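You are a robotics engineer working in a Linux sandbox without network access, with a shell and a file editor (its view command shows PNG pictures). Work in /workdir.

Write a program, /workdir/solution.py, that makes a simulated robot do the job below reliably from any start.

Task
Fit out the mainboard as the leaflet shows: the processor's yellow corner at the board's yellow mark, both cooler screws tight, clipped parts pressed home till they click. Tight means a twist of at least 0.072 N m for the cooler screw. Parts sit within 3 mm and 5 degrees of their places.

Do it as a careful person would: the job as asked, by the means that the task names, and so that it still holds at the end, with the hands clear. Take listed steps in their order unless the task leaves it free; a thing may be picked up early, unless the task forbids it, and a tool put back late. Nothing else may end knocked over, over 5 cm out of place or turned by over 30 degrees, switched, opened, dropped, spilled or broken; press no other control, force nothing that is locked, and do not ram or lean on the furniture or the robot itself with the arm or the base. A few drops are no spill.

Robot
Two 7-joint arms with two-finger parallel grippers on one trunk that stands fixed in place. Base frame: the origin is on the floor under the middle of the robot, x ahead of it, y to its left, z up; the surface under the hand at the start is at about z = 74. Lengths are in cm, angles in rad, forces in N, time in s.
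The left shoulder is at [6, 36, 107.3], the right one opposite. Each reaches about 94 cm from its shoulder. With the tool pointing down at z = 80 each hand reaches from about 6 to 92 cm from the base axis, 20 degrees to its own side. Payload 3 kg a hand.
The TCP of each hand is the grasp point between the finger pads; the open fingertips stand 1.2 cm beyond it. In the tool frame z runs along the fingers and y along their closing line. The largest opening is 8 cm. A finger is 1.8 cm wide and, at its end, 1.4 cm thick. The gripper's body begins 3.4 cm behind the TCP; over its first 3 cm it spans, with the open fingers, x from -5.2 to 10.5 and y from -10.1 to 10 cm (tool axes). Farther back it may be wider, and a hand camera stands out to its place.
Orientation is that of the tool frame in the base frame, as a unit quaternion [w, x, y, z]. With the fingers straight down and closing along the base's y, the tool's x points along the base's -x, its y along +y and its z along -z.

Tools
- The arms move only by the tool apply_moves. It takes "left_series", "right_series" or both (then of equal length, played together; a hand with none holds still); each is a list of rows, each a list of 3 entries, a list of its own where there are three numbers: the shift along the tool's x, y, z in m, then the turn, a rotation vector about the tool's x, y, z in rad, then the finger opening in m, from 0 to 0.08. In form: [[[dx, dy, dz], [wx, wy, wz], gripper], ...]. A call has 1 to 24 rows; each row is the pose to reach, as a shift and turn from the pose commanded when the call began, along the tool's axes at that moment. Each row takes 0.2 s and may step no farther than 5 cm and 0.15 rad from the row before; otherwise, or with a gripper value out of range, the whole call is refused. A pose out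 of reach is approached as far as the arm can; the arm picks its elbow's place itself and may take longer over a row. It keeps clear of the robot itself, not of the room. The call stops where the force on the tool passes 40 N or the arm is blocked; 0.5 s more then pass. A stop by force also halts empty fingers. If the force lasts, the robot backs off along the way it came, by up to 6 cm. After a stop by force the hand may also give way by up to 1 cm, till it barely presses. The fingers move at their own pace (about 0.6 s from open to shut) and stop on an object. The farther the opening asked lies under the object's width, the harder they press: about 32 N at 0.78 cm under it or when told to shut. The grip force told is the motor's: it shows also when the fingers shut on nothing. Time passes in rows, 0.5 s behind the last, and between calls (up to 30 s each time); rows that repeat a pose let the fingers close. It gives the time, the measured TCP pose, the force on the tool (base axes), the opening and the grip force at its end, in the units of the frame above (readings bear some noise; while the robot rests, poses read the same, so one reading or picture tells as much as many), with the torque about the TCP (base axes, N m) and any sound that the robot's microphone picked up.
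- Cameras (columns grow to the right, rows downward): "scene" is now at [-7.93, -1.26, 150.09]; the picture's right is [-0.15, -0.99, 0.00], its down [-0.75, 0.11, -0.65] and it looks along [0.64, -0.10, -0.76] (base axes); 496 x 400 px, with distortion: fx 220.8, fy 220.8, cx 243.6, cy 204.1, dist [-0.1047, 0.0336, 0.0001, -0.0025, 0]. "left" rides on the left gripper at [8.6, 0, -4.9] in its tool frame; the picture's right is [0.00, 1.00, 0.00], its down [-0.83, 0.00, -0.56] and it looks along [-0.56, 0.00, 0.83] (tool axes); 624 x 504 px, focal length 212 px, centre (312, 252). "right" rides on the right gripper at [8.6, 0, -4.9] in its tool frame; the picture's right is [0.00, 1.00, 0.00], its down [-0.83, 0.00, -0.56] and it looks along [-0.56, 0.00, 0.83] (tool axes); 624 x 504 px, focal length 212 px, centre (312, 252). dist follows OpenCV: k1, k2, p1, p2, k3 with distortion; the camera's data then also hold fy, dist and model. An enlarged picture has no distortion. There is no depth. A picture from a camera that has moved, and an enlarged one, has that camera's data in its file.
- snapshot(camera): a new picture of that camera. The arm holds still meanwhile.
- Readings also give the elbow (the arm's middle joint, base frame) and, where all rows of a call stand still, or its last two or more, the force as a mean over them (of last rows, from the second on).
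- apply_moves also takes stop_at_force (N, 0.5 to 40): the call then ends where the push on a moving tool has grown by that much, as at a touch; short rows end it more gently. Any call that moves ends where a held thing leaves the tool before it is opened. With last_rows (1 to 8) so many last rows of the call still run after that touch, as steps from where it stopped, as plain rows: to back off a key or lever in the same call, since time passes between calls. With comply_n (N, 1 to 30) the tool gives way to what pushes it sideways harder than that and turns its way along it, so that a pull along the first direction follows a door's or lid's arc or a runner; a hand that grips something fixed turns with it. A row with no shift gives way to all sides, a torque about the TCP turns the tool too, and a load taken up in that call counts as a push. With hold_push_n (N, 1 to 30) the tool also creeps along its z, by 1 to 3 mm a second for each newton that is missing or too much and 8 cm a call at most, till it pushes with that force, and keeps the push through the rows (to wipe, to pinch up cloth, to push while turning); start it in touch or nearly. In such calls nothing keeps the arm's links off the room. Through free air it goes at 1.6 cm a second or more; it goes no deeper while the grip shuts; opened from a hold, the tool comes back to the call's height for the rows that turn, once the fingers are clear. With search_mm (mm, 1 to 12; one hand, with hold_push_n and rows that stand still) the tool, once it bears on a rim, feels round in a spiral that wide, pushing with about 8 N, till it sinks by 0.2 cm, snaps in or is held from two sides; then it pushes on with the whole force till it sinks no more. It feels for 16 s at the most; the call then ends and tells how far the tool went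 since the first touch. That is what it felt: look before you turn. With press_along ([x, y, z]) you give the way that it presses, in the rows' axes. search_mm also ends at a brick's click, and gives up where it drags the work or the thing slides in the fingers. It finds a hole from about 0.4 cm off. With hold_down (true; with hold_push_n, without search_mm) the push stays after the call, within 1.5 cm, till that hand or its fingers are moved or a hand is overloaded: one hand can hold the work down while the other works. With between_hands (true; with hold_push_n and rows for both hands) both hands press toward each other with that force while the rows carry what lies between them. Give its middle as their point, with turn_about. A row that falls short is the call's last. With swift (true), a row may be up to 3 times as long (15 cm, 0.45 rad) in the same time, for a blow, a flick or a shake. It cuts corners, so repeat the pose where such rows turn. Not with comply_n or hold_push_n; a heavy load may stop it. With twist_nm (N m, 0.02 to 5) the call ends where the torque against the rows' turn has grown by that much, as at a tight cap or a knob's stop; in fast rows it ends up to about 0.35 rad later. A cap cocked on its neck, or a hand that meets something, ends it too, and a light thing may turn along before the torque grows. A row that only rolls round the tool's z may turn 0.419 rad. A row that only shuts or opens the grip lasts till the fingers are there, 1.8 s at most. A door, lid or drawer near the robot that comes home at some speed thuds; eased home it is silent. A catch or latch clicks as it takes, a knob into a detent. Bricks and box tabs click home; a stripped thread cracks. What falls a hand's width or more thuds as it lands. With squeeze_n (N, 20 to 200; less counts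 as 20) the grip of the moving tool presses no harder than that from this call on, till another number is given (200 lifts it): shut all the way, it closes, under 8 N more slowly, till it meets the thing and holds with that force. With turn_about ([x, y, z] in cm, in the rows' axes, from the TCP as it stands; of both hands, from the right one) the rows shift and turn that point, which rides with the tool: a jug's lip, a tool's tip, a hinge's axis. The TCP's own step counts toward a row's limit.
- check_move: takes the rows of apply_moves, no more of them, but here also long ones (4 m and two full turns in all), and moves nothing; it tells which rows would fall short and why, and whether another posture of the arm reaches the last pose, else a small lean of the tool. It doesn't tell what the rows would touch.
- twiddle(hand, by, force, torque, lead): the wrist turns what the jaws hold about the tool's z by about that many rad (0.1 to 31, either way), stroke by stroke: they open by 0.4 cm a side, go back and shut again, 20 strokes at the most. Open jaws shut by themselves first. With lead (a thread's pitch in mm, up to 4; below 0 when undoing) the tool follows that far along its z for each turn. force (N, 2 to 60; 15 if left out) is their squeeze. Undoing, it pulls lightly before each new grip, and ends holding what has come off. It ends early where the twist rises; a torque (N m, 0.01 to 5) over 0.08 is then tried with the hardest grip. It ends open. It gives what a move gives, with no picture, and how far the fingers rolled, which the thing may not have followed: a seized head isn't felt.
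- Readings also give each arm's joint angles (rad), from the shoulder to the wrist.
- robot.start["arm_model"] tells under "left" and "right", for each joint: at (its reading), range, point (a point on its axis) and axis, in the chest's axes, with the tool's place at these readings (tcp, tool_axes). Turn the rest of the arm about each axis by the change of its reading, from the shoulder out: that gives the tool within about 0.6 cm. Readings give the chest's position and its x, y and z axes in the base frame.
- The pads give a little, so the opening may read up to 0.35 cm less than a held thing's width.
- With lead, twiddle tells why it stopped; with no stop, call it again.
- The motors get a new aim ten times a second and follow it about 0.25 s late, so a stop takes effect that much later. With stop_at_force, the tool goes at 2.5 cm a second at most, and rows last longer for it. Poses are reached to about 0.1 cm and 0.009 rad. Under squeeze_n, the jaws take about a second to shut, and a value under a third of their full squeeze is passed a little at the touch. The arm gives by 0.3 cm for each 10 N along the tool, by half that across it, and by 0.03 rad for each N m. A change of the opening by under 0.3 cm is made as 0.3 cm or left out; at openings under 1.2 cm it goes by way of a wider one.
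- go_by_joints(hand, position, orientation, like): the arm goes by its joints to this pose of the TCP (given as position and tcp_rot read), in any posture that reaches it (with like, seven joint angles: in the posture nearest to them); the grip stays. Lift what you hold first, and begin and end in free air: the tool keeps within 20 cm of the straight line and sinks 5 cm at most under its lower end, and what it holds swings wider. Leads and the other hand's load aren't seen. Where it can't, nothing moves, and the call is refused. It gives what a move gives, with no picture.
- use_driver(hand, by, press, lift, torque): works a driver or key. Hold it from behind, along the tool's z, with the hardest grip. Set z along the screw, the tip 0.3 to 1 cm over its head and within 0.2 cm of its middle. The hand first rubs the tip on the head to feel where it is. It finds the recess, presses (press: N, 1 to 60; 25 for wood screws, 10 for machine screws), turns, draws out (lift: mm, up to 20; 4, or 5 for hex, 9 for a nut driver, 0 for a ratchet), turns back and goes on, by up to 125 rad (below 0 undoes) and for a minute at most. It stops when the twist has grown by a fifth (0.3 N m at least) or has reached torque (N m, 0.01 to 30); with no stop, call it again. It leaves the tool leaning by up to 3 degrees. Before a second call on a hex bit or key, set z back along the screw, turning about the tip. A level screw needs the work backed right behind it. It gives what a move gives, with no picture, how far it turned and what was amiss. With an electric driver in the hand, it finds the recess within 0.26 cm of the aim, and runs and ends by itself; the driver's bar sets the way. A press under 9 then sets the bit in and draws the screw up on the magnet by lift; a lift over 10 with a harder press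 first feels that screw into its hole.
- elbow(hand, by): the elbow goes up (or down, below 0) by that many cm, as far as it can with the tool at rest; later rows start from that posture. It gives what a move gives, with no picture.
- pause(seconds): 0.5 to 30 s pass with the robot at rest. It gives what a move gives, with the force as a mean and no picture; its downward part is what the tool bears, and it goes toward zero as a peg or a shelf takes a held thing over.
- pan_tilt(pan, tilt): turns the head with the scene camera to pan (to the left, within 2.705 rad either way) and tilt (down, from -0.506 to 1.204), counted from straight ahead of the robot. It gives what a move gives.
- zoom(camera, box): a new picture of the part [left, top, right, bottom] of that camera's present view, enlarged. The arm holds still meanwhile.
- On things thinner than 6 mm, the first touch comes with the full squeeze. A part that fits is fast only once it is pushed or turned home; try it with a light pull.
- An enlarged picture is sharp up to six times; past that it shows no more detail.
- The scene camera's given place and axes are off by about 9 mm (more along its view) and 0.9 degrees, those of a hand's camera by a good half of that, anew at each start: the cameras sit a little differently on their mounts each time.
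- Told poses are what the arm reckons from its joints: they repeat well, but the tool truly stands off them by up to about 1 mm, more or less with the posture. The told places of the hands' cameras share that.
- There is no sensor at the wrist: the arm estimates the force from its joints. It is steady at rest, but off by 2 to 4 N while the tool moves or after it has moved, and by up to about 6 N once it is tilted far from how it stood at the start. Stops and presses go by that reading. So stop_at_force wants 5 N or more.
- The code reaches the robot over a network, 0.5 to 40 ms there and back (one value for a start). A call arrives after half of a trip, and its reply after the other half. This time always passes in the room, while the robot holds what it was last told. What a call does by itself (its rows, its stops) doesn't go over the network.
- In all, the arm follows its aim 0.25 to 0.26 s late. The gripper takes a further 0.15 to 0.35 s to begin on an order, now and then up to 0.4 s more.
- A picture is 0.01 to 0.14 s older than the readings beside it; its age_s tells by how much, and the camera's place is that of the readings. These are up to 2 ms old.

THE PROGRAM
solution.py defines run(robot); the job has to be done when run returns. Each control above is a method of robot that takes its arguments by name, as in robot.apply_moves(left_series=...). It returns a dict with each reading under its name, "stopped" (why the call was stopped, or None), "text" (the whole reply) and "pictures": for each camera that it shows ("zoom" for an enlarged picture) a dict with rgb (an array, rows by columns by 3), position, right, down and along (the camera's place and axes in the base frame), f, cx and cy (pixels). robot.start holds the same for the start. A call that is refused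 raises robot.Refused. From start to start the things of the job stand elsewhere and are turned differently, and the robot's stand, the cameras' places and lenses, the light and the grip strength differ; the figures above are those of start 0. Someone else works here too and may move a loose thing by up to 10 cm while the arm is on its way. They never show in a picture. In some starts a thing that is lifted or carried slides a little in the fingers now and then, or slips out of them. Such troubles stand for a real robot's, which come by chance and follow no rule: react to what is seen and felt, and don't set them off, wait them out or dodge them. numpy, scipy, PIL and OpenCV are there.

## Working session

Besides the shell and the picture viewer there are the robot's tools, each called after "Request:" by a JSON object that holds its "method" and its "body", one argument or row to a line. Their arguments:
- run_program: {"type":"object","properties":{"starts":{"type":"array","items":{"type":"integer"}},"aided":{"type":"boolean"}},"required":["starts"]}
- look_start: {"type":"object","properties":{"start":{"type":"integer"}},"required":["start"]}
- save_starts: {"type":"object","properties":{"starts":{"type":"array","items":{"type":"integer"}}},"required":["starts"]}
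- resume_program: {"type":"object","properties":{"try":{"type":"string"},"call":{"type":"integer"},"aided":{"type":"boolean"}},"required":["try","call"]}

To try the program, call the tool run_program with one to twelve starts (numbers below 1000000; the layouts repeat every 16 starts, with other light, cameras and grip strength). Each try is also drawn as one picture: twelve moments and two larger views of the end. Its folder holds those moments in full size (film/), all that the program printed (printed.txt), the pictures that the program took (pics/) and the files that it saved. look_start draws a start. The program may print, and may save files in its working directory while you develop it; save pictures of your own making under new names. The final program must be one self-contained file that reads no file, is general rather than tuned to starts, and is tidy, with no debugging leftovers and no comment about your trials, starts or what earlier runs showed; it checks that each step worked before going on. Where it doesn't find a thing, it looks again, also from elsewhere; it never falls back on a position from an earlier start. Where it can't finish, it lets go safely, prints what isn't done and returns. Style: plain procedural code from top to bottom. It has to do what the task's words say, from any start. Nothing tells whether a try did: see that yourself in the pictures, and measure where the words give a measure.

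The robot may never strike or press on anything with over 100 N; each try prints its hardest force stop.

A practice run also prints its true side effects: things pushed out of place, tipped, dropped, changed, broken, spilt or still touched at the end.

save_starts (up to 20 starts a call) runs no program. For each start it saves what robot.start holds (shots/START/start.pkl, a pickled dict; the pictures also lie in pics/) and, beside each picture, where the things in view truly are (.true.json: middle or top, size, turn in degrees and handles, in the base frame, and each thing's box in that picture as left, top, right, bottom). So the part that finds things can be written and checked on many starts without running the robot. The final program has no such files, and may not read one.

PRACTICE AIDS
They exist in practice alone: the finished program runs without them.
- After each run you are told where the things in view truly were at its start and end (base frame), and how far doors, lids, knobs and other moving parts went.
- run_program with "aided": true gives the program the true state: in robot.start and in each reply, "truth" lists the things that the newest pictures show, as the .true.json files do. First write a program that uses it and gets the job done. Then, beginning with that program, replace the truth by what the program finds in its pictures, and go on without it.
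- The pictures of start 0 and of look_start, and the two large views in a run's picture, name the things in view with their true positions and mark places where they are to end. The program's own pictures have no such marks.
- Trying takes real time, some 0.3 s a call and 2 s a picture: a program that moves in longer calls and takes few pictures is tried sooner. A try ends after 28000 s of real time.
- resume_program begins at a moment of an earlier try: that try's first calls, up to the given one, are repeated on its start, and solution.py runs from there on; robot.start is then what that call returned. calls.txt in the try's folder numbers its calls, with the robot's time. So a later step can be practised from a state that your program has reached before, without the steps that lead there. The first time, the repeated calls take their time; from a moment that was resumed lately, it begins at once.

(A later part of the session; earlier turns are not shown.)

```bash
cd /workdir; ls; wc -l src/*.py; cat dev/hooks.py
```

```text
dev
pics
runs
shots
solution.py
src
start0
    92 src/a_base.py
   225 src/b_models.py
    69 src/c1_arm.py
    65 src/c2_clear.py
   258 src/c_move.py
   383 src/d_see.py
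    68 src/e_look.py
   259 src/f_find.py
   230 src/f_locate.py
   382 src/g_plan.py
   227 src/h_hold.py
   291 src/i_fit.py
   108 src/j_screws.py
    52 src/k_run.py
  2709 total

# ---- dev hooks
import pickle as _pk, time as _tm, os as _os, glob as _gl, traceback as _tb
np.set_printoptions(precision=3, suppress=True, linewidth=170)
LOG = []
S.calls = 0
def dump(name='log.pkl'): _pk.dump(LOG, open(name, 'wb'))
def show(p): return '(%.2f %.2f %.2f y%.1f t%.1f)'%(*p[:3,3],heading(p),np.degrees(np.arccos(max(-1,min(1,p[2,2])))))
def six(p): return '[%.2f %.2f %.2f | %.1f %.1f %.1f]'%(*p[:3,3],*np.degrees(rotation_vector(p)))
def _plain(v): return SimpleNamespace(**{**vars(v),'maps':[],'rgb':cv2.imencode('.jpg',v.rgb,[1,96])[1],'open':cv2.imencode('.png',v.open)[1]})
def keep(tag,v,**kw):
    LOG.append(dict(tag=tag,view=_plain(v),mount=dict(S.mount),balance=dict(S.balance),things=dict(S.things),held=dict(S.held),call=S.calls,table_edge=getattr(S,"table_edge",30),truth=getattr(S,"truth",None),**kw));return v
def checkpoint(tag):
    d={k:v for k,v in vars(S).items() if k not in ('robot','models','reading')}
    d['before']=[]
    _pk.dump((tag,S.reading['time_s'],S.reading['left_position'],S.reading['right_position'],d),open('state_%s_%d.pkl'%(tag.replace(' ','_'),S.calls),'wb'));print('CHECKPOINT',tag,S.calls,S.reading['time_s'],'cpu %.0f'%_tm.process_time(),'MB',__import__('resource').getrusage(0).ru_maxrss//1024)
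def restore(robot,path):
    tag,t,l,r,d=_pk.load(open(_gl.glob('/workdir/runs/'+path)[0],'rb'))
    S.sounds,S.seats,S.lost,S.tight,S.tried,S.doubt,S.in_stand='',{},{},[],[],False,IN_STAND
    vars(S).update(d);S.robot=robot;S.reading=robot.start;S.models={}
    print('RESTORED',tag,t,robot.start['time_s'],l,robot.start['left_position'])
say=print
_dbg=open('debug.txt','w')
def print(*a,**k): say('%d:'%S.calls,*a,file=_dbg,flush=True)
def brief(r,args):
    h=[x for x in HANDS if x+'_series' in args or args.get('hand')==x]
    return ' '.join('%s f%s tq%s w%.2f g%.0f'%(x[0],r[x+'_force'],r[x+'_wrist_torque'],r[x+'_grip_width'],r[x+'_gripper_force']) for x in h).replace(', ',',')+' | '+'|'.join(l.replace('the force on the tool changed by as much as was asked; the commanded pose now lies on the row\'s line, as far along as the tool got','FORCE') for l in r['text'].split('\n') if not l.startswith(('left_','right_','chest','head pan','time_s','left joints','right joints')))
class Enough(Exception): pass
S.troubles=0;MAX_TROUBLES=10
def trouble_seen(t):
    say(S.calls,t);S.troubles+=1
    if S.troubles>=MAX_TROUBLES: raise Enough
def guarded(f):
    def run(robot):
        try: f(robot)
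        except Enough: say('enough')
        except Exception: say(S.calls,_tb.format_exc()[-500:]);print(_tb.format_exc())
        finally: dump()
    return run
run=guarded(run)
_TN={'board':'bare mainboard','processor':'processor','frame':'socket frame','cooler':'processor cooler','tall sink':'tall regulator heat sink','low sink':'low regulator heat sink','chipset sink':'chipset heat sink','drive sink':'drive heat sink','screw':'cooler screw','fan':'cooler fan','memory':'memory stick','video card':'video card','network card':'network card'}
_seen={};_call0=call
def call(name,**a):
    r=_call0(name,**a)
    T=r.get('truth')
    if T and name=='zoom':
        T=[t for t in (T['things'] if isinstance(T,dict) else T) if 'centre' in t and 'yaw' in t]
        S.truth=T
        for h in HANDS:
            if S.held[h]:
                n,g=S.held[h];k=n.rstrip(' 12');p=tool(h)@g;m=apply(p,model_of(n).middle)
                c=[t for t in T if t['name']==_TN.get(k) or (k=='driver' and 'electric' in t['name'] and 'stand' not in t['name'])]
                if c:
                    t=min(c,key=lambda t:np.linalg.norm(t['centre']-m))
                    print('TRUE held',n,'off(tool)',(tool(h)[:3,:3].T@(t['centre']-m)).round(2),'in tool',apply(inverse(tool(h)),t['centre']).round(2),'yaw',t['yaw'],'tilt',t['tilt'],'belief',show(p))
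        hn=[_TN.get(x[0].rstrip(' 12')) for x in S.held.values() if x]
        for t in T:
            if t['name'] in hn: continue
            old=_seen.setdefault(t['name'],[]);c=np.array([*t['centre'],t['yaw']/10,t['tilt']/10])
            if old and min(abs(c-o).max() for o in old)>0.35 and (len(old)>1 or t['name'] not in('cooler screw','memory stick')): print('TRUE moved',t['name'],t['centre'],t['yaw'],t['tilt'],'first',old[0])
            if not old or min(abs(c-o).max() for o in old)>0.35: old.append(c)
    return r
```

```bash
cd /workdir; cat src/i_fit.py; cat src/k_run.py
```

```text
# ---------------------------------------------------------------- fitting a part

ROUND_ABOUT = np.array([(0, 0), (0, 0), (1, 0), (-1, 0), (0, 1), (0, -1), (1, 1), (-1, -1), (1, -1), (-1, 1)])


def sight_board(hand, point):
    """Measures the board's pose by the dots round a point on it. Tells whether they were seen."""
    board = S.things["board"]
    for target, half in ((0.8 * point * [1, 1, 0], 6), (0 * point, 11)):
        view = photograph(hand, apply(board, target), half)
        match = match_dots(view, board, 0.3) or match_dots(view, board, 1.5)
        keep("dots", view)  #dbg
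        print("dots", match and (six(inverse(board) @ match[0]), len(match[1])))  #dbg
        if match and len(match[1]) >= 10:
            put("board", levelled(match[0]))
            return True
    return False


def best_seat(hand):
    """The handiest way to seat the part as it is held; None if there is none."""
    seats = PARTS[S.held[hand][0]].seats
    costs = strain_at(hand, S.things["board"] @ seats, 0.4)
    print("seat costs", costs.min().round(1))  #dbg
    return seats[costs.argmin()] if np.isfinite(costs).any() else None


def over_seat(hand, seat, height):
    return goal_for(hand, raised(S.things["board"] @ seat, height))


def off_seat(hand, seat):
    """The held thing's pose as seen from its seat."""
    return inverse(S.things["board"] @ seat) @ held_pose(hand)


def push_down(hand, force, count, **options):
    way = S.aim[hand][:3, :3].T @ [0, 0, -1]
    return stay(hand, count, hold_push_n=force, press_along=way.tolist(), **options)


def bear_down(hand, force):
    """Takes a step toward pressing with this force, and straight down, although the arm gives slantwise."""
    felt = S.reading[hand + "_force"] - S.idle
    down = 0.04 * np.clip(force - felt[2], -20, 7)
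    inward = unit((shoulder(hand) - tool(hand)[:3, 3])[:2])
    move(hand, shift(*(0.007 * felt[:2] + 0.15 * down * inward), -down) @ S.aim[hand])


def ease_off(hand):
    """Takes the push off what the hand bears on."""
    for _ in range(5):
        if S.reading[hand + "_force"][2] - S.idle[2] > 4:
            bear_down(hand, 0)
    print("eased", brief(S.reading, {hand + "_series": 0}))  #dbg


def bring_over(hand, seat, height):
    """Brings the held thing above its seat and measures the board from there.

    If the thing hides the dots, the board is measured from a little aside, else with the other hand's camera.
    """
    for aside in (shift(), shift(0, 4, 5), shift(0, -4, 5)):
        try:
            travel(hand, over_seat(hand, aside @ seat, height))
        except NoWay:
            continue
        if sight_board(hand, seat[:3, 3]):
            break
    else:
        park(hand)
        locate("board")
    if apart(tool(hand), over_seat(hand, seat, height))[0] > 1:
        travel(hand, over_seat(hand, seat, height))


def lower(hand, seat, aside):
    """Lowers the held part onto its seat, a little aside, till it touches. Tells whether it has gone in."""
    name = S.held[hand][0]
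    kind, aim, turned = PARTS[name], seat @ shift(*aside), in_hand(hand)
    if turned > 15 and name not in SCREWS or turned > 3 and best_seat(hand) is None:
        raise Trouble(f"the {name} has turned in the fingers")
    settle(hand, over_seat(hand, aim, kind.entry + 0.3))
    S.idle = np.array(S.reading[hand + "_force"])
    print("over", six(off_seat(hand, seat)))  #dbg
    for _ in range(2):
        move(hand, over_seat(hand, aim, -0.1), 0.15, stop_at_force=6)
        print("lowered", six(off_seat(hand, seat)))  #dbg
        if off_seat(hand, seat)[2, 3] < kind.home:
            return True
    return False


def back_up(hand, seat):
    """Lifts the held part off its seat and measures the board anew."""
    move(hand, raised(tool(hand), PARTS[S.held[hand][0]].entry + 0.9 - off_seat(hand, seat)[2, 3]), 0.5)
    sight_board(hand, seat[:3, 3])


def lay_in(hand, seat):
    """Lays a loose part into its seat; where it catches, tries again a little aside."""
    name = S.held[hand][0]
    for aside in 0.09 * ROUND_ABOUT:
        if lower(hand, seat, aside):
            if name not in SCREWS:
                push_down(hand, 8, 4)
                ease_off(hand)
            return
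        back_up(hand, seat)
    raise Trouble(f"the {name} does not go into its seat")


def press_home(hand):
    """Pushes down ever harder till the clips snap, and eases off again; tells whether they did."""
    for _ in range(14):
        if "snap" in S.sounds or S.reading[hand + "_force"][2] - S.idle[2] > 31:
            break
        bear_down(hand, 34)
        print("push", show(tool(hand)), brief(S.reading, {hand + "_series": 0}))  #dbg
    ease_off(hand)
    return "snap" in S.sounds


def clip_in(hand, seat):
    """Presses a part home till it clicks; where it catches, feels round for the way in.

    Tells whether it has clicked. If not, it stands in its seat and is to be pressed home from above.
    """
    name, S.sounds = S.held[hand][0], ""
    for attempt, aside in enumerate(0.09 * ROUND_ABOUT[:6]):
        entered = lower(hand, seat, aside)
        if attempt and "snap" not in S.sounds:
            sunk = push_down(hand, 14, 4, search_mm=4)["stopped"]
            entered = sunk and off_seat(hand, seat)[2, 3] < PARTS[name].home
            print("searched", six(off_seat(hand, seat)), brief(S.reading, {hand + "_series": 0}))  #dbg
        if entered and name == "drive sink" and "snap" not in S.sounds:  # any lower, a finger catches the frame
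            move(hand, raised(tool(hand), 0.15))
            return False
        if (entered or attempt) and press_home(hand) or "snap" in S.sounds:
            return True
        lopsided = tool(hand)[2, 2] > -0.96 or np.hypot(*(tool(hand) - held_pose(hand))[:2, 3]) > 1.5
        if entered and attempt > (0 if lopsided else 1):
            return False
        back_up(hand, seat)
    raise Trouble(f"the {name} does not click home")


def press(name, plan):
    """Presses a part that stands in its seat home with the shut fingers."""
    touch(plan)
    if press_home(plan.hand):
        S.seats[name] = seat_taken(name, S.things[name])
        put(name, S.things["board"] @ S.seats[name])
    move(plan.hand, raised(tool(plan.hand), 3), 0.7)


def seat_taken(name, pose):
    """The seat in which a part with this pose sits; None if there is none."""
    highest = max(0.25, PARTS[name].home)
    for seat in PARTS[name].seats:
        away = inverse(S.things["board"] @ seat) @ pose
        lowest, angle = (-0.7, 10) if name in SCREWS else (-0.25, 3)
        if np.hypot(*away[:2, 3]) < 0.2 and lowest < away[2, 3] < highest and apart(np.eye(4), away)[1] < angle:
            return seat
    return None


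def seen_seated(hand, name):
    """Whether a picture shows the part to sit in its seat."""
    model, pose = model_of(name), S.things[name]
    view = photograph(hand, middle_of(name), 1.2 * model.radius + 0.3)
    spread = np.array([0.05, 0.05, 0.2, 0.03, 0.03, 0.01]) * np.repeat([1, 3 / model.radius], 3)
    found, match = refine(name, [view], pose, pose, spread, pose, obstacles(name))
    keep("after", view, pose=found, name=name)  #dbg
    print("after", six(inverse(pose) @ found), round(match, 2))  #dbg
    return match > 0.8 * clear_match(name) and seat_taken(name, found) is not None


def seat_part(hand):
    """Puts the held part into its seat, and notes it as seated once that is heard or seen."""
    name, seat = S.held[hand][0], best_seat(hand)
    if seat is None:
        raise Trouble(f"the {name} cannot be seated as it is held")
    kind = PARTS[name]
    bring_over(hand, seat, kind.entry + 1.6)
    checkpoint("over " + name)  #dbg
    if not kind.clips:
        lay_in(hand, seat)
    elif clip_in(hand, seat):
        S.seats[name] = seat
    else:
        S.tried[name] = []
    print("seated", six(off_seat(hand, seat)))  #dbg
    release(hand, obstacles())
    put(name, S.things["board"] @ seat)
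    move(hand, raised(tool(hand), 1.5))
    if not kind.clips and seen_seated(hand, name):
        S.seats[name] = seat


def let_go(hand):
    """Sets down what the hand holds: in its stand or on the bare table, else where it was taken, else anyhow."""
    name = S.held[hand][0]
    move(hand, raised(tool(hand), 2), 0.7)
    if name == "driver":
        return return_driver(hand)
    for places in (free_spots(name), [S.origin], free_spots(name, [resting(name, held_pose(hand))])):
        try:
            return put_down(hand, places)
        except NoWay:
            continue
    set_down_here(hand)


def set_down_here(hand):
    """Lowers the held thing till it touches, and lets it go."""
    move(hand, raised(tool(hand), TABLE - tool(hand)[2, 3]), 0.5, stop_at_force=6)
    release(hand, obstacles())


def recover():
    """Frees the hands after a mishap, and looks round if things may have been pushed."""
    for hand in HANDS:
        if S.held[hand]:
            let_go(hand)
    if S.doubt or "board" not in S.things:
        locate("board")
        renew_stock()


def install(name):
    """Fetches a part and fits it, with new attempts after a mishap."""
    laid = False
    for attempt in range(18):
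        try:
            recover()
            if name in S.seats:
                return
            if name in SCREWS and not S.before:
                S.before = look_round(middle_of("board") + [0, 0, 2], 14)
            locate(name)
            seat = None if PARTS[name].clips else seat_taken(name, S.things[name])
            if seat is not None:
                S.seats[name] = seat
                continue
            plan, purpose = plan_pick(name, laid)
            if purpose in ("drag", "press"):
                (drag if purpose == "drag" else press)(name, plan)
                continue
            pick(name, plan)
            in_hand(plan.hand)
            if purpose == "free":
                put_down(plan.hand, free_spots(name, [resting(name, held_pose(plan.hand))]))
            elif purpose == "lay":
                put_down(plan.hand, free_spots(name))
                laid = True
            elif best_seat(plan.hand) is None:
                checkpoint("picked " + name)  #dbg
                hand_over(plan.hand)
                seat_part(other_hand(plan.hand))
            else:
                seat_part(plan.hand)
        except Trouble as trouble:
            print("Trying again:", trouble)
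            trouble_seen(trouble)  #dbg
            if attempt % 3 == 2 and name in known(*S.seats):
                S.lost[name] = S.things.pop(name)  # perhaps something else has been taken for it
    if name not in S.seats:
        raise Trouble(f"the {name} could not be fitted")


def level_frame():
    """Looks at the frame once more before it is covered. A side that has ridden up on the socket is wiped down."""
    for _ in range(6):
        try:
            locate("board")
            pose, match = inspect("frame", S.things["frame"], level=False)
            if seat_taken("frame", pose) is not None:
                return
            if match > 0.8 * clear_match("frame"):
                put("frame", pose)
                sides = np.vstack([pose[:3, :2].T, -pose[:3, :2].T])
                outward = sides[sides[:, 2].argmax()] * [1, 1, 0]
                wipe(plan_touch("frame", middle_of("frame") + 2.4 * outward, shift(*0.4 * outward)))
        except Trouble as trouble:
            print("Trying again:", trouble)
            trouble_seen(trouble)  #dbg
    del S.seats["frame"]
    install("frame")


# ---------------------------------------------------------------- the job

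def get_ready():
    """Finds all things, with new attempts if that fails."""
    for _ in range(3):
        try:
            return prepare()
        except Trouble as trouble:
            print("Looking again:", trouble)
            trouble_seen(trouble)  #dbg
    raise Trouble("the things could not be found")


def clear_hands():
    """Sets down whatever is still held, and takes the hands away from the work."""
    for hand in HANDS:
        for step in (let_go, set_down_here):
            try:
                if S.held[hand]:
                    step(hand)
            except Trouble as trouble:
                print("While letting go:", trouble)
    for hand in HANDS:
        try:
            park(hand)
        except Trouble as trouble:
            print("While drawing back:", trouble)


def run(robot):
    start_up(robot)
    try:
        get_ready()
        for name in 2 * list(PARTS):  # the second round is for a part that has come loose again
            if name == "cooler" and name not in S.seats:
                level_frame()
            install(name)
            checkpoint(name)  #dbg
            if name == SCREWS[-1]:
                tighten_screws()
                checkpoint("tight")  #dbg
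    except Trouble as trouble:
        print("Giving up:", trouble)
        say("Giving up:", trouble)  #dbg
    clear_hands()
    undone = [f"{name} not fitted" for name in PARTS if name not in S.seats]
    undone += [f"{name} not tight" for name in SCREWS if name not in S.tight]
    undone += ["driver not in its stand"] * (not driver_stands())
    print("Not done: " + ", ".join(undone) if undone else "All parts are fitted and both screws are tight.")
    say(S.calls, undone or "ALL DONE")  #dbg
```

```bash
cd /workdir; cat src/h_hold.py; cat src/a_base.py; cat dev/e20.py; cat dev/e19.py; ls runs/050_start310 | head -50; cat dev/build.py
```

```text
# ---------------------------------------------------------------- holding

IN_PADS = np.array([1, 0, 1, 0, 1, 0])  # how a thing can slide between the fingers, in the tool's axes


def held_pose(hand):
    return tool(hand) @ S.held[hand][1]


def goal_for(hand, pose):
    """The tool's pose that puts the held thing at this pose."""
    return pose @ inverse(S.held[hand][1])


def held_fit(name, view, before):
    """Fits a held thing to a picture: where it was, where it may have sagged to, else wherever it fits."""
    pivot, spread = view.tool @ shift(z=0.6), np.array([0.1, 0.1, 0.1, 0.02, 0.03, 0.02])
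    best = refine(name, [view], before, before, spread, pivot)
    sag = unit(-view.tool[2, :3] * IN_PADS[:3])
    reach = 0.2 * model_of(name).radius + 0.2
    near = [shift(*depth * sag) for depth in (0.13, 0.26, 0.4)]
    far = [nudge(slide) for slide in S.random.uniform(-1, 1, (120, 6)) * [0.6 * reach, 0, reach, 0, 0.12, 0]]
    lever = apply(inverse(pivot) @ before, model_of(name).middle)
    drooped = [turn("y", pitch) for pitch in range(-90, 91, 6)
               if name in CARDS and apply(pivot @ turn("y", pitch), lever)[2] < apply(pivot, lever)[2]]
    for good, slides, gain, looser in ((0.93, near, 0.04, 1), (0.66, far + drooped, 0.17, 2)):
        if best[1] < good:
            starts = pivot @ np.array(slides) @ inverse(pivot) @ before
            fits = [refine(name, [view], start, start, spread * looser, pivot, reach=0.15 * looser) for start in starts]
            best = max([best] + [found for found in fits if found[1] > best[1] + gain], key=lambda found: found[1])
    return best


def in_hand(hand):
    """Measures how the held thing sits in the fingers. Gives the angle by which it has turned in them."""
    name, grip = S.held[hand]
    model = model_of(name)
    view = photograph(hand, apply(held_pose(hand), model.middle), 1.1 * model.radius + 0.3)
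    check_holds()
    pose, match = held_fit(name, view, view.tool @ grip)
    keep("held", view, pose=pose, name=name)  #dbg
    print("in hand", name, six(inverse(view.tool) @ pose @ inverse(grip)), round(match, 2), width(hand))  #dbg
    if match > 0.7 * clear_match(name):
        S.held[hand] = name, inverse(view.tool) @ pose
    return apart(grip, S.held[hand][1])[1]


def stand_off(name, grasp, pose=None, opening=0.0):
    """How far the hand has to back off from this grasp for its fingertips to be clear of the thing.

    Given the thing's pose, the fingers, at this opening, are to be clear of the things round it as well.
    """
    backs = np.arange(1, 9, 0.25)
    poses = np.array([grasp @ shift(z=-back) for back in backs])
    clear = gaps(poses, hand_boxes(0), model_of(name).boxes, -np.inf) > 0.6
    if pose is not None:
        clear &= gaps(pose @ poses @ shift(z=0.3), hand_boxes(opening), obstacles(name)) > 0.15
    return backs[clear.argmax()] if clear.any() else backs[-1]


def reach_in(hand, goal, back, force):
    """Moves the open fingers round a thing from back cm away; draws back if they meet something."""
    settle(hand, goal @ shift(z=0.3 - back), 0.07)
    for _ in range(2):
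        if not move(hand, goal, 0.4, stop_at_force=force)["stopped"]:
            break
    print("reach in", six(inverse(goal) @ tool(hand)))  #dbg
    if apart(tool(hand), goal)[0] > 0.25:
        move(hand, goal @ shift(z=-back), 1)
        raise Trouble("the fingers met something")
    settle(hand, goal, 0.06)


def grip_shut(hand, name, pose, hold, askew=0.0):
    """Shuts the fingers on a thing; tells whether they hold it. Caught askew, it may seem that much wider."""
    set_fingers(hand, 0)
    if S.reading[hand + "_gripper_force"] < 10:
        stay(hand, 4)
    print("shut", width(hand), hold.span, brief(S.reading, {hand + "_series": 0}))  #dbg
    if not max(hold.least, 0.15) < width(hand) < hold.span + 0.16 + askew:
        set_fingers(hand, hold.opening)
        return False
    S.held[hand] = name, nudge(IN_PADS * six_of(inverse(tool(hand)) @ pose @ hold.reach)) @ inverse(hold.grasp)
    return True


def pick(name, plan, rise=3.5):
    """Takes a thing up."""
    hand, hold, model = plan.hand, plan.hold, model_of(name)
    print("pick", name, hand, six(hold.reach @ DOWN), float(hold.opening))  #dbg
    pose, back = plan.pose, stand_off(name, hold.reach, plan.pose, hold.opening)
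    set_fingers(hand, hold.opening)
    travel(hand, pose @ hold.reach @ shift(z=-back))
    view = photograph(hand, middle_of(name), 1.2 * model.radius + 0.3)
    if in_sight(name, view, pose):
        freedom = LEVEL * [1, 1, 1, 1, 1, name not in SCREWS or abs(pose[2, 2]) < 0.9]
        pose, match = fit(name, [view], pose, min(0.15, 0.1 * model.radius), freedom)
        keep(name, view, pose=pose)  #dbg
        print("hover", name, six(inverse(plan.pose) @ pose), round(match, 2), back)  #dbg
        if match < 0.75 * clear_match(name) or apart(pose @ hold.reach, plan.pose @ hold.reach)[0] > 0.6:
            raise Trouble(f"the {name} is no longer where it was")
    S.things[name] = S.origin = pose
    goal = pose @ hold.reach
    reach_in(hand, goal, back, 8)
    if not grip_shut(hand, name, pose, hold, 0.06 * hold.span if hold.square else 0.35):
        move(hand, goal @ shift(z=-back), 1)
        raise Trouble(f"the fingers did not get hold of the {name}")
    if move(hand, raised(tool(hand), rise), 0.7)["stopped"]:
        raise Trouble(f"the {name} does not come free")


def touch(plan):
    """Sets the shut fingers on top of a thing."""
    set_fingers(plan.hand, 0)
    travel(plan.hand, raised(plan.touch, 1.5))
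    settle(plan.hand, raised(plan.touch, 1.1), 0.08)
    S.idle, S.sounds = np.array(S.reading[plan.hand + "_force"]), ""
    move(plan.hand, raised(plan.touch, -0.8), 0.3, stop_at_force=6)


def wipe(plan):
    """Moves the shut fingers by the plan's step while they bear on a thing. Gives the way that they went."""
    touch(plan)
    down = S.aim[plan.hand][:3, :3].T @ [0, 0, -1]
    move(plan.hand, plan.step @ S.aim[plan.hand], 0.4, hold_push_n=8, press_along=down.tolist())
    print("dragged", six(inverse(plan.step @ plan.touch) @ tool(plan.hand)), brief(S.reading, {plan.hand + "_series": 0}))  #dbg
    way = (tool(plan.hand) - plan.touch)[:3, 3]
    move(plan.hand, raised(tool(plan.hand), 3), 0.7)
    return way


def drag(name, plan):
    """Slides a flat thing over the table with the shut fingers on top of it."""
    middle = middle_of(name) + wipe(plan)
    put(name, shift(*middle[:2]) @ resting(name, S.things[name]))


def release(hand, others):
    """Opens the fingers as far as the others leave room, and draws them back."""
    name, grip = S.held[hand]
    S.things[name], S.held[hand] = held_pose(hand), None
    widest = np.clip(np.ptp(pinched(model_of(name).edge, inverse(grip), 0.25)), width(hand), width(hand) + 0.6)
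    openings = widest + np.array([0.45, 0.65, 0.9, 1.2, 1.6])
    room = hand_gaps(np.tile(raised(tool(hand), -0.2), (5, 1, 1)), openings, others, -np.inf)
    set_fingers(hand, openings[room > 0.15].max(initial=openings[0]))
    move(hand, tool(hand) @ shift(z=-stand_off(name, inverse(grip))), 0.7)


def strain_at(hand, places, wider):
    """The strain of having the held thing at each of the places, with room to open the fingers wider.

    If there is no other way, the fingers may brush against things.
    """
    poses = goal_for(hand, np.reshape(places, (-1, 4, 4)))
    for slack in (0, 0.15, 0.3):
        costs = strain(hand, poses, np.full(len(poses), width(hand) + wider), obstacles(), slack=slack)
        if np.isfinite(costs).any():
            break
    return costs


def put_down(hand, places):
    """Sets the held thing down at the handiest of the places."""
    name = S.held[hand][0]
    costs = strain_at(hand, places, 0.6) + [apart(place, held_pose(hand))[0] / 100 for place in places]
    if not np.isfinite(costs).any():
        raise NoWay(f"there is no place for the {name}")
    place = places[costs.argmin()]
    print("put down", name, show(place))  #dbg
    travel(hand, goal_for(hand, raised(place, 3)))
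    if in_hand(hand) > 8:
        travel(hand, goal_for(hand, raised(place, 3)))
    settle(hand, goal_for(hand, raised(place, 2.6)), 0.08)
    move(hand, goal_for(hand, raised(place, -0.15)), 0.3, stop_at_force=6)
    release(hand, obstacles())
    S.things[name] = place


def meet(giver):
    """Brings the held part and the other hand together. Gives the hold that this hand is to take."""
    (name, grip), taker = S.held[giver], other_hand(giver)
    park(taker)
    for hold, place in handovers(name, giver, inverse(grip), width(giver), taking_costs(name, taker), slack=0.15):
        goal, ready = goal_for(giver, place), place @ hold.grasp @ shift(z=-stand_off(name, hold.grasp) - 4)
        if route(giver, S.aim[giver], goal, all_but(giver)) \
                and route(taker, S.aim[taker], ready, joined(obstacles(), placed(carried(giver), goal))):
            print("handover", show(place), six(hold.grasp @ DOWN), hold.span)  #dbg
            set_fingers(taker, hold.opening)
            travel(giver, goal)
            travel(taker, ready, alone=False)
            return hold
    raise NoWay(f"the {name} cannot be passed to the other hand")


def seen_by_taker(giver, grasp):
    """The pose of the part in the one hand as the other hand's camera sees it."""
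    name, before = S.held[giver][0], held_pose(giver)
    model = model_of(name)
    view = photograph(other_hand(giver), apply(before, model.middle), 1.1 * model.radius + 0.4)
    sight = np.linalg.qr((before[:3, 3] - camera(view)[:3, 3])[:, None], "complete")[0]
    pivot = shift(*(before @ grasp)[:3, 3])
    pivot[:3, :3] = sight * np.linalg.det(sight)
    pose, match = refine(name, [view], before, before, np.array([0.05, 0.2, 0.2, 0.015, 0.015, 0.015]), pivot,
                         placed(hand_boxes(width(giver)), tool(giver)), 0.25)
    keep("taker", view, pose=pose, name=name)  #dbg
    print("taker sees", six(inverse(before @ grasp) @ pose @ grasp), round(match, 2))  #dbg
    return pose if match > 0.7 * clear_match(name) else before


def hand_over(giver):
    """Passes the held part to the other hand, in a hold with which that one can seat it."""
    name, taker, hold = S.held[giver][0], other_hand(giver), meet(giver)
    back = stand_off(name, hold.grasp) + 0.4
    if in_hand(giver) > 8:
        raise Trouble(f"the {name} has turned in the fingers")
    move(taker, held_pose(giver) @ hold.grasp @ shift(z=-back), 1.5, stop_at_force=8)
    pose = seen_by_taker(giver, hold.grasp)
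    checkpoint("meeting")  #dbg
    reach_in(taker, pose @ hold.grasp, back, 6)
    if not grip_shut(taker, name, pose, hold, 0.1 * hold.span):
        move(taker, pose @ hold.grasp @ shift(z=-back - 4), 1)
        raise Trouble(f"the other hand did not get hold of the {name}")
    release(giver, placed(hand_boxes(width(taker)), tool(taker)))
    move(giver, tool(giver) @ shift(z=-5), 2)
    in_hand(taker)
"""Fits out the mainboard: processor, frame, heat sinks, cooler, screws, fan, memory and cards.

Lengths are in cm and poses are 4 x 4 matrices in the base frame. Every thing has a model made of
coloured boxes, which is matched to the hand cameras' pictures and is used to keep the hands clear.
"""
from itertools import chain
from types import SimpleNamespace

import cv2
import numpy as np
from scipy.optimize import least_squares
from scipy.spatial import cKDTree
from scipy.spatial.transform import Rotation

HANDS = ("left", "right")
TABLE = 74.0
S = SimpleNamespace()  # all that is known about the robot and the things


class Trouble(Exception):
    """A step did not work."""


class NoWay(Trouble):
    """A hand cannot get somewhere."""


# ---------------------------------------------------------------- poses

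def shift(x=0.0, y=0.0, z=0.0):
    pose = np.eye(4)
    pose[:3, 3] = x, y, z
    return pose


def spin(vector):
    pose = np.eye(4)
    pose[:3, :3] = cv2.Rodrigues(np.array(vector, float))[0]
    return pose


def turn(axis, degrees):
    return spin(np.eye(3)["xyz".index(axis)] * np.radians(degrees))


def flat(x, y, z, yaw):
    return shift(x, y, z) @ turn("z", yaw)


def nudge(six):
    """The pose of a shift and a rotation vector."""
    return shift(*six[:3]) @ spin(six[3:6])


def inverse(pose):
    return np.linalg.inv(pose)


def apply(pose, points):
    return np.asarray(points, float) @ pose[:3, :3].T + pose[:3, 3]


def rotation_vector(pose):
    return Rotation.from_matrix(pose[..., :3, :3]).as_rotvec()


def six_of(pose):
    """The pose's shift and rotation vector."""
    return np.append(pose[:3, 3], rotation_vector(pose))


def apart(a, b):
    """The distance and the angle in degrees between two poses."""
    step = inverse(a) @ b
    return np.linalg.norm(step[:3, 3]), np.degrees(np.linalg.norm(rotation_vector(step)))


def heading(pose):
    return np.degrees(np.arctan2(pose[1, 0], pose[0, 0]))


def unit(vectors):
    return vectors / (np.linalg.norm(vectors, axis=-1, keepdims=True) + 1e-12)


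def raised(pose, height):
    return shift(z=height) @ pose


DOWN = turn("y", 180)  # fingers down, camera on the robot's side
CORNERS = np.array([(x, y, z) for x in (-1, 1) for y in (-1, 1) for z in (-1, 1)])


# provoke the tilted frame: old way of seating the drive sink, deep and opening wide; stop after the cooler
MAX_TROUBLES=12
_ts0=trouble_seen
def trouble_seen(t):
    checkpoint('trouble');_ts0(t)
_lf0=level_frame
def _true(n):
    return [(t['centre'],t['yaw'],t['tilt']) for t in S.truth if t['name']==n]
def level_frame():
    _lf0();say('first check done',S.calls,_true('socket frame'),_true('processor'))
    for side in (-1,):
        for k in range(3):
            locate('board');b=S.things['board']
            plan=None
            for yaw in (0,180):
              for hand in HANDS:
                goal=b@flat(-2.5,-0.3,0.35+1.2,yaw)@DOWN
                goal=b@flat(-1.4,0.15,0.4+1.2,90+yaw)@DOWN
                if plan is None and np.isfinite(strain(hand,goal[None],np.zeros(1),obstacles('frame','drive sink'),slack=.5)[0]): plan=hand,goal
            if plan is None: say('cannot provoke');break
            hand,goal=plan
            goal=b@shift(2.3,0,0)@inverse(b)@goal
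            set_fingers(hand,0);travel(hand,raised(goal,3));settle(hand,raised(goal,1.5),0.05)
            move(hand,goal,0.3,stop_at_force=8)
            push=b@shift(0,0.35+0.1*k,0)@inverse(b)
            move(hand,push@goal,0.1);move(hand,raised(push@push@goal,1.0),0.15);move(hand,raised(push@goal,4),0.7)
            locate('board');say('provoked',S.calls,_true('socket frame'),_true('processor'))
            if _true('socket frame') and _true('socket frame')[0][2]>2: break
        _lf0();say('second check done',S.calls,_true('socket frame'),_true('processor'))
    install('cooler');locate('board');say(_true('processor cooler'),_true('socket frame'))
    raise Enough

MAX_TROUBLES=30
_ts0=trouble_seen
def trouble_seen(t):
    checkpoint('trouble');_ts0(t)
_ph0=press_home;_skipped={}
def press_home(hand):
    n=S.held[hand] and S.held[hand][0]
    if n and _skipped.get(n,0)<(3 if n in('video card','memory 2','fan') else 1):
        _skipped[n]=_skipped.get(n,0)+1
        print('SKIP press',n)
        return False
    return _ph0(hand)
calls.txt
debug.txt
film
film.png
log.pkl
pics
printed.txt
solution.py
state_chipset_sink_1268.pkl
state_chipset_sink_437.pkl
state_cooler_1268.pkl
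state_cooler_708.pkl
state_drive_880.pkl
state_drive_895.pkl
state_drive_sink_1268.pkl
state_drive_sink_380.pkl
state_fan_1268.pkl
state_fan_950.pkl
state_frame_1268.pkl
state_frame_145.pkl
state_low_sink_1268.pkl
state_low_sink_267.pkl
state_meeting_1195.pkl
state_meeting_672.pkl
state_meeting_755.pkl
state_meeting_823.pkl
state_memory_1_1268.pkl
state_memory_1_992.pkl
state_memory_2_1070.pkl
state_memory_2_1268.pkl
state_network_card_1127.pkl
state_network_card_1268.pkl
state_over_chipset_sink_408.pkl
state_over_cooler_691.pkl
state_over_drive_sink_348.pkl
state_over_fan_935.pkl
state_over_frame_134.pkl
state_over_low_sink_228.pkl
state_over_memory_1_972.pkl
state_over_memory_2_1015.pkl
state_over_network_card_1095.pkl
state_over_processor_91.pkl
state_over_screw_1_772.pkl
state_over_screw_2_842.pkl
state_over_tall_sink_299.pkl
state_over_video_card_1219.pkl
state_picked_cooler_514.pkl
state_picked_cooler_659.pkl
state_picked_screw_1_743.pkl
state_picked_screw_2_813.pkl
import sys,glob
def source():
    s=''.join(open(f).read() for f in sorted(glob.glob('/workdir/src/*.py')))
    return s.replace('@DOTS@',open('/workdir/dev/dots.txt').read())
if __name__=='__main__':
    s=source()
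    if sys.argv[1:]==['final']: s=''.join(l for l in s.splitlines(True) if '#dbg' not in l)
    else:
        for a in sys.argv[1:]: s+=open(f'/workdir/dev/{a}.py').read()
    open('/workdir/solution.py','w').write(s)
    compile(s,'solution.py','exec')
```

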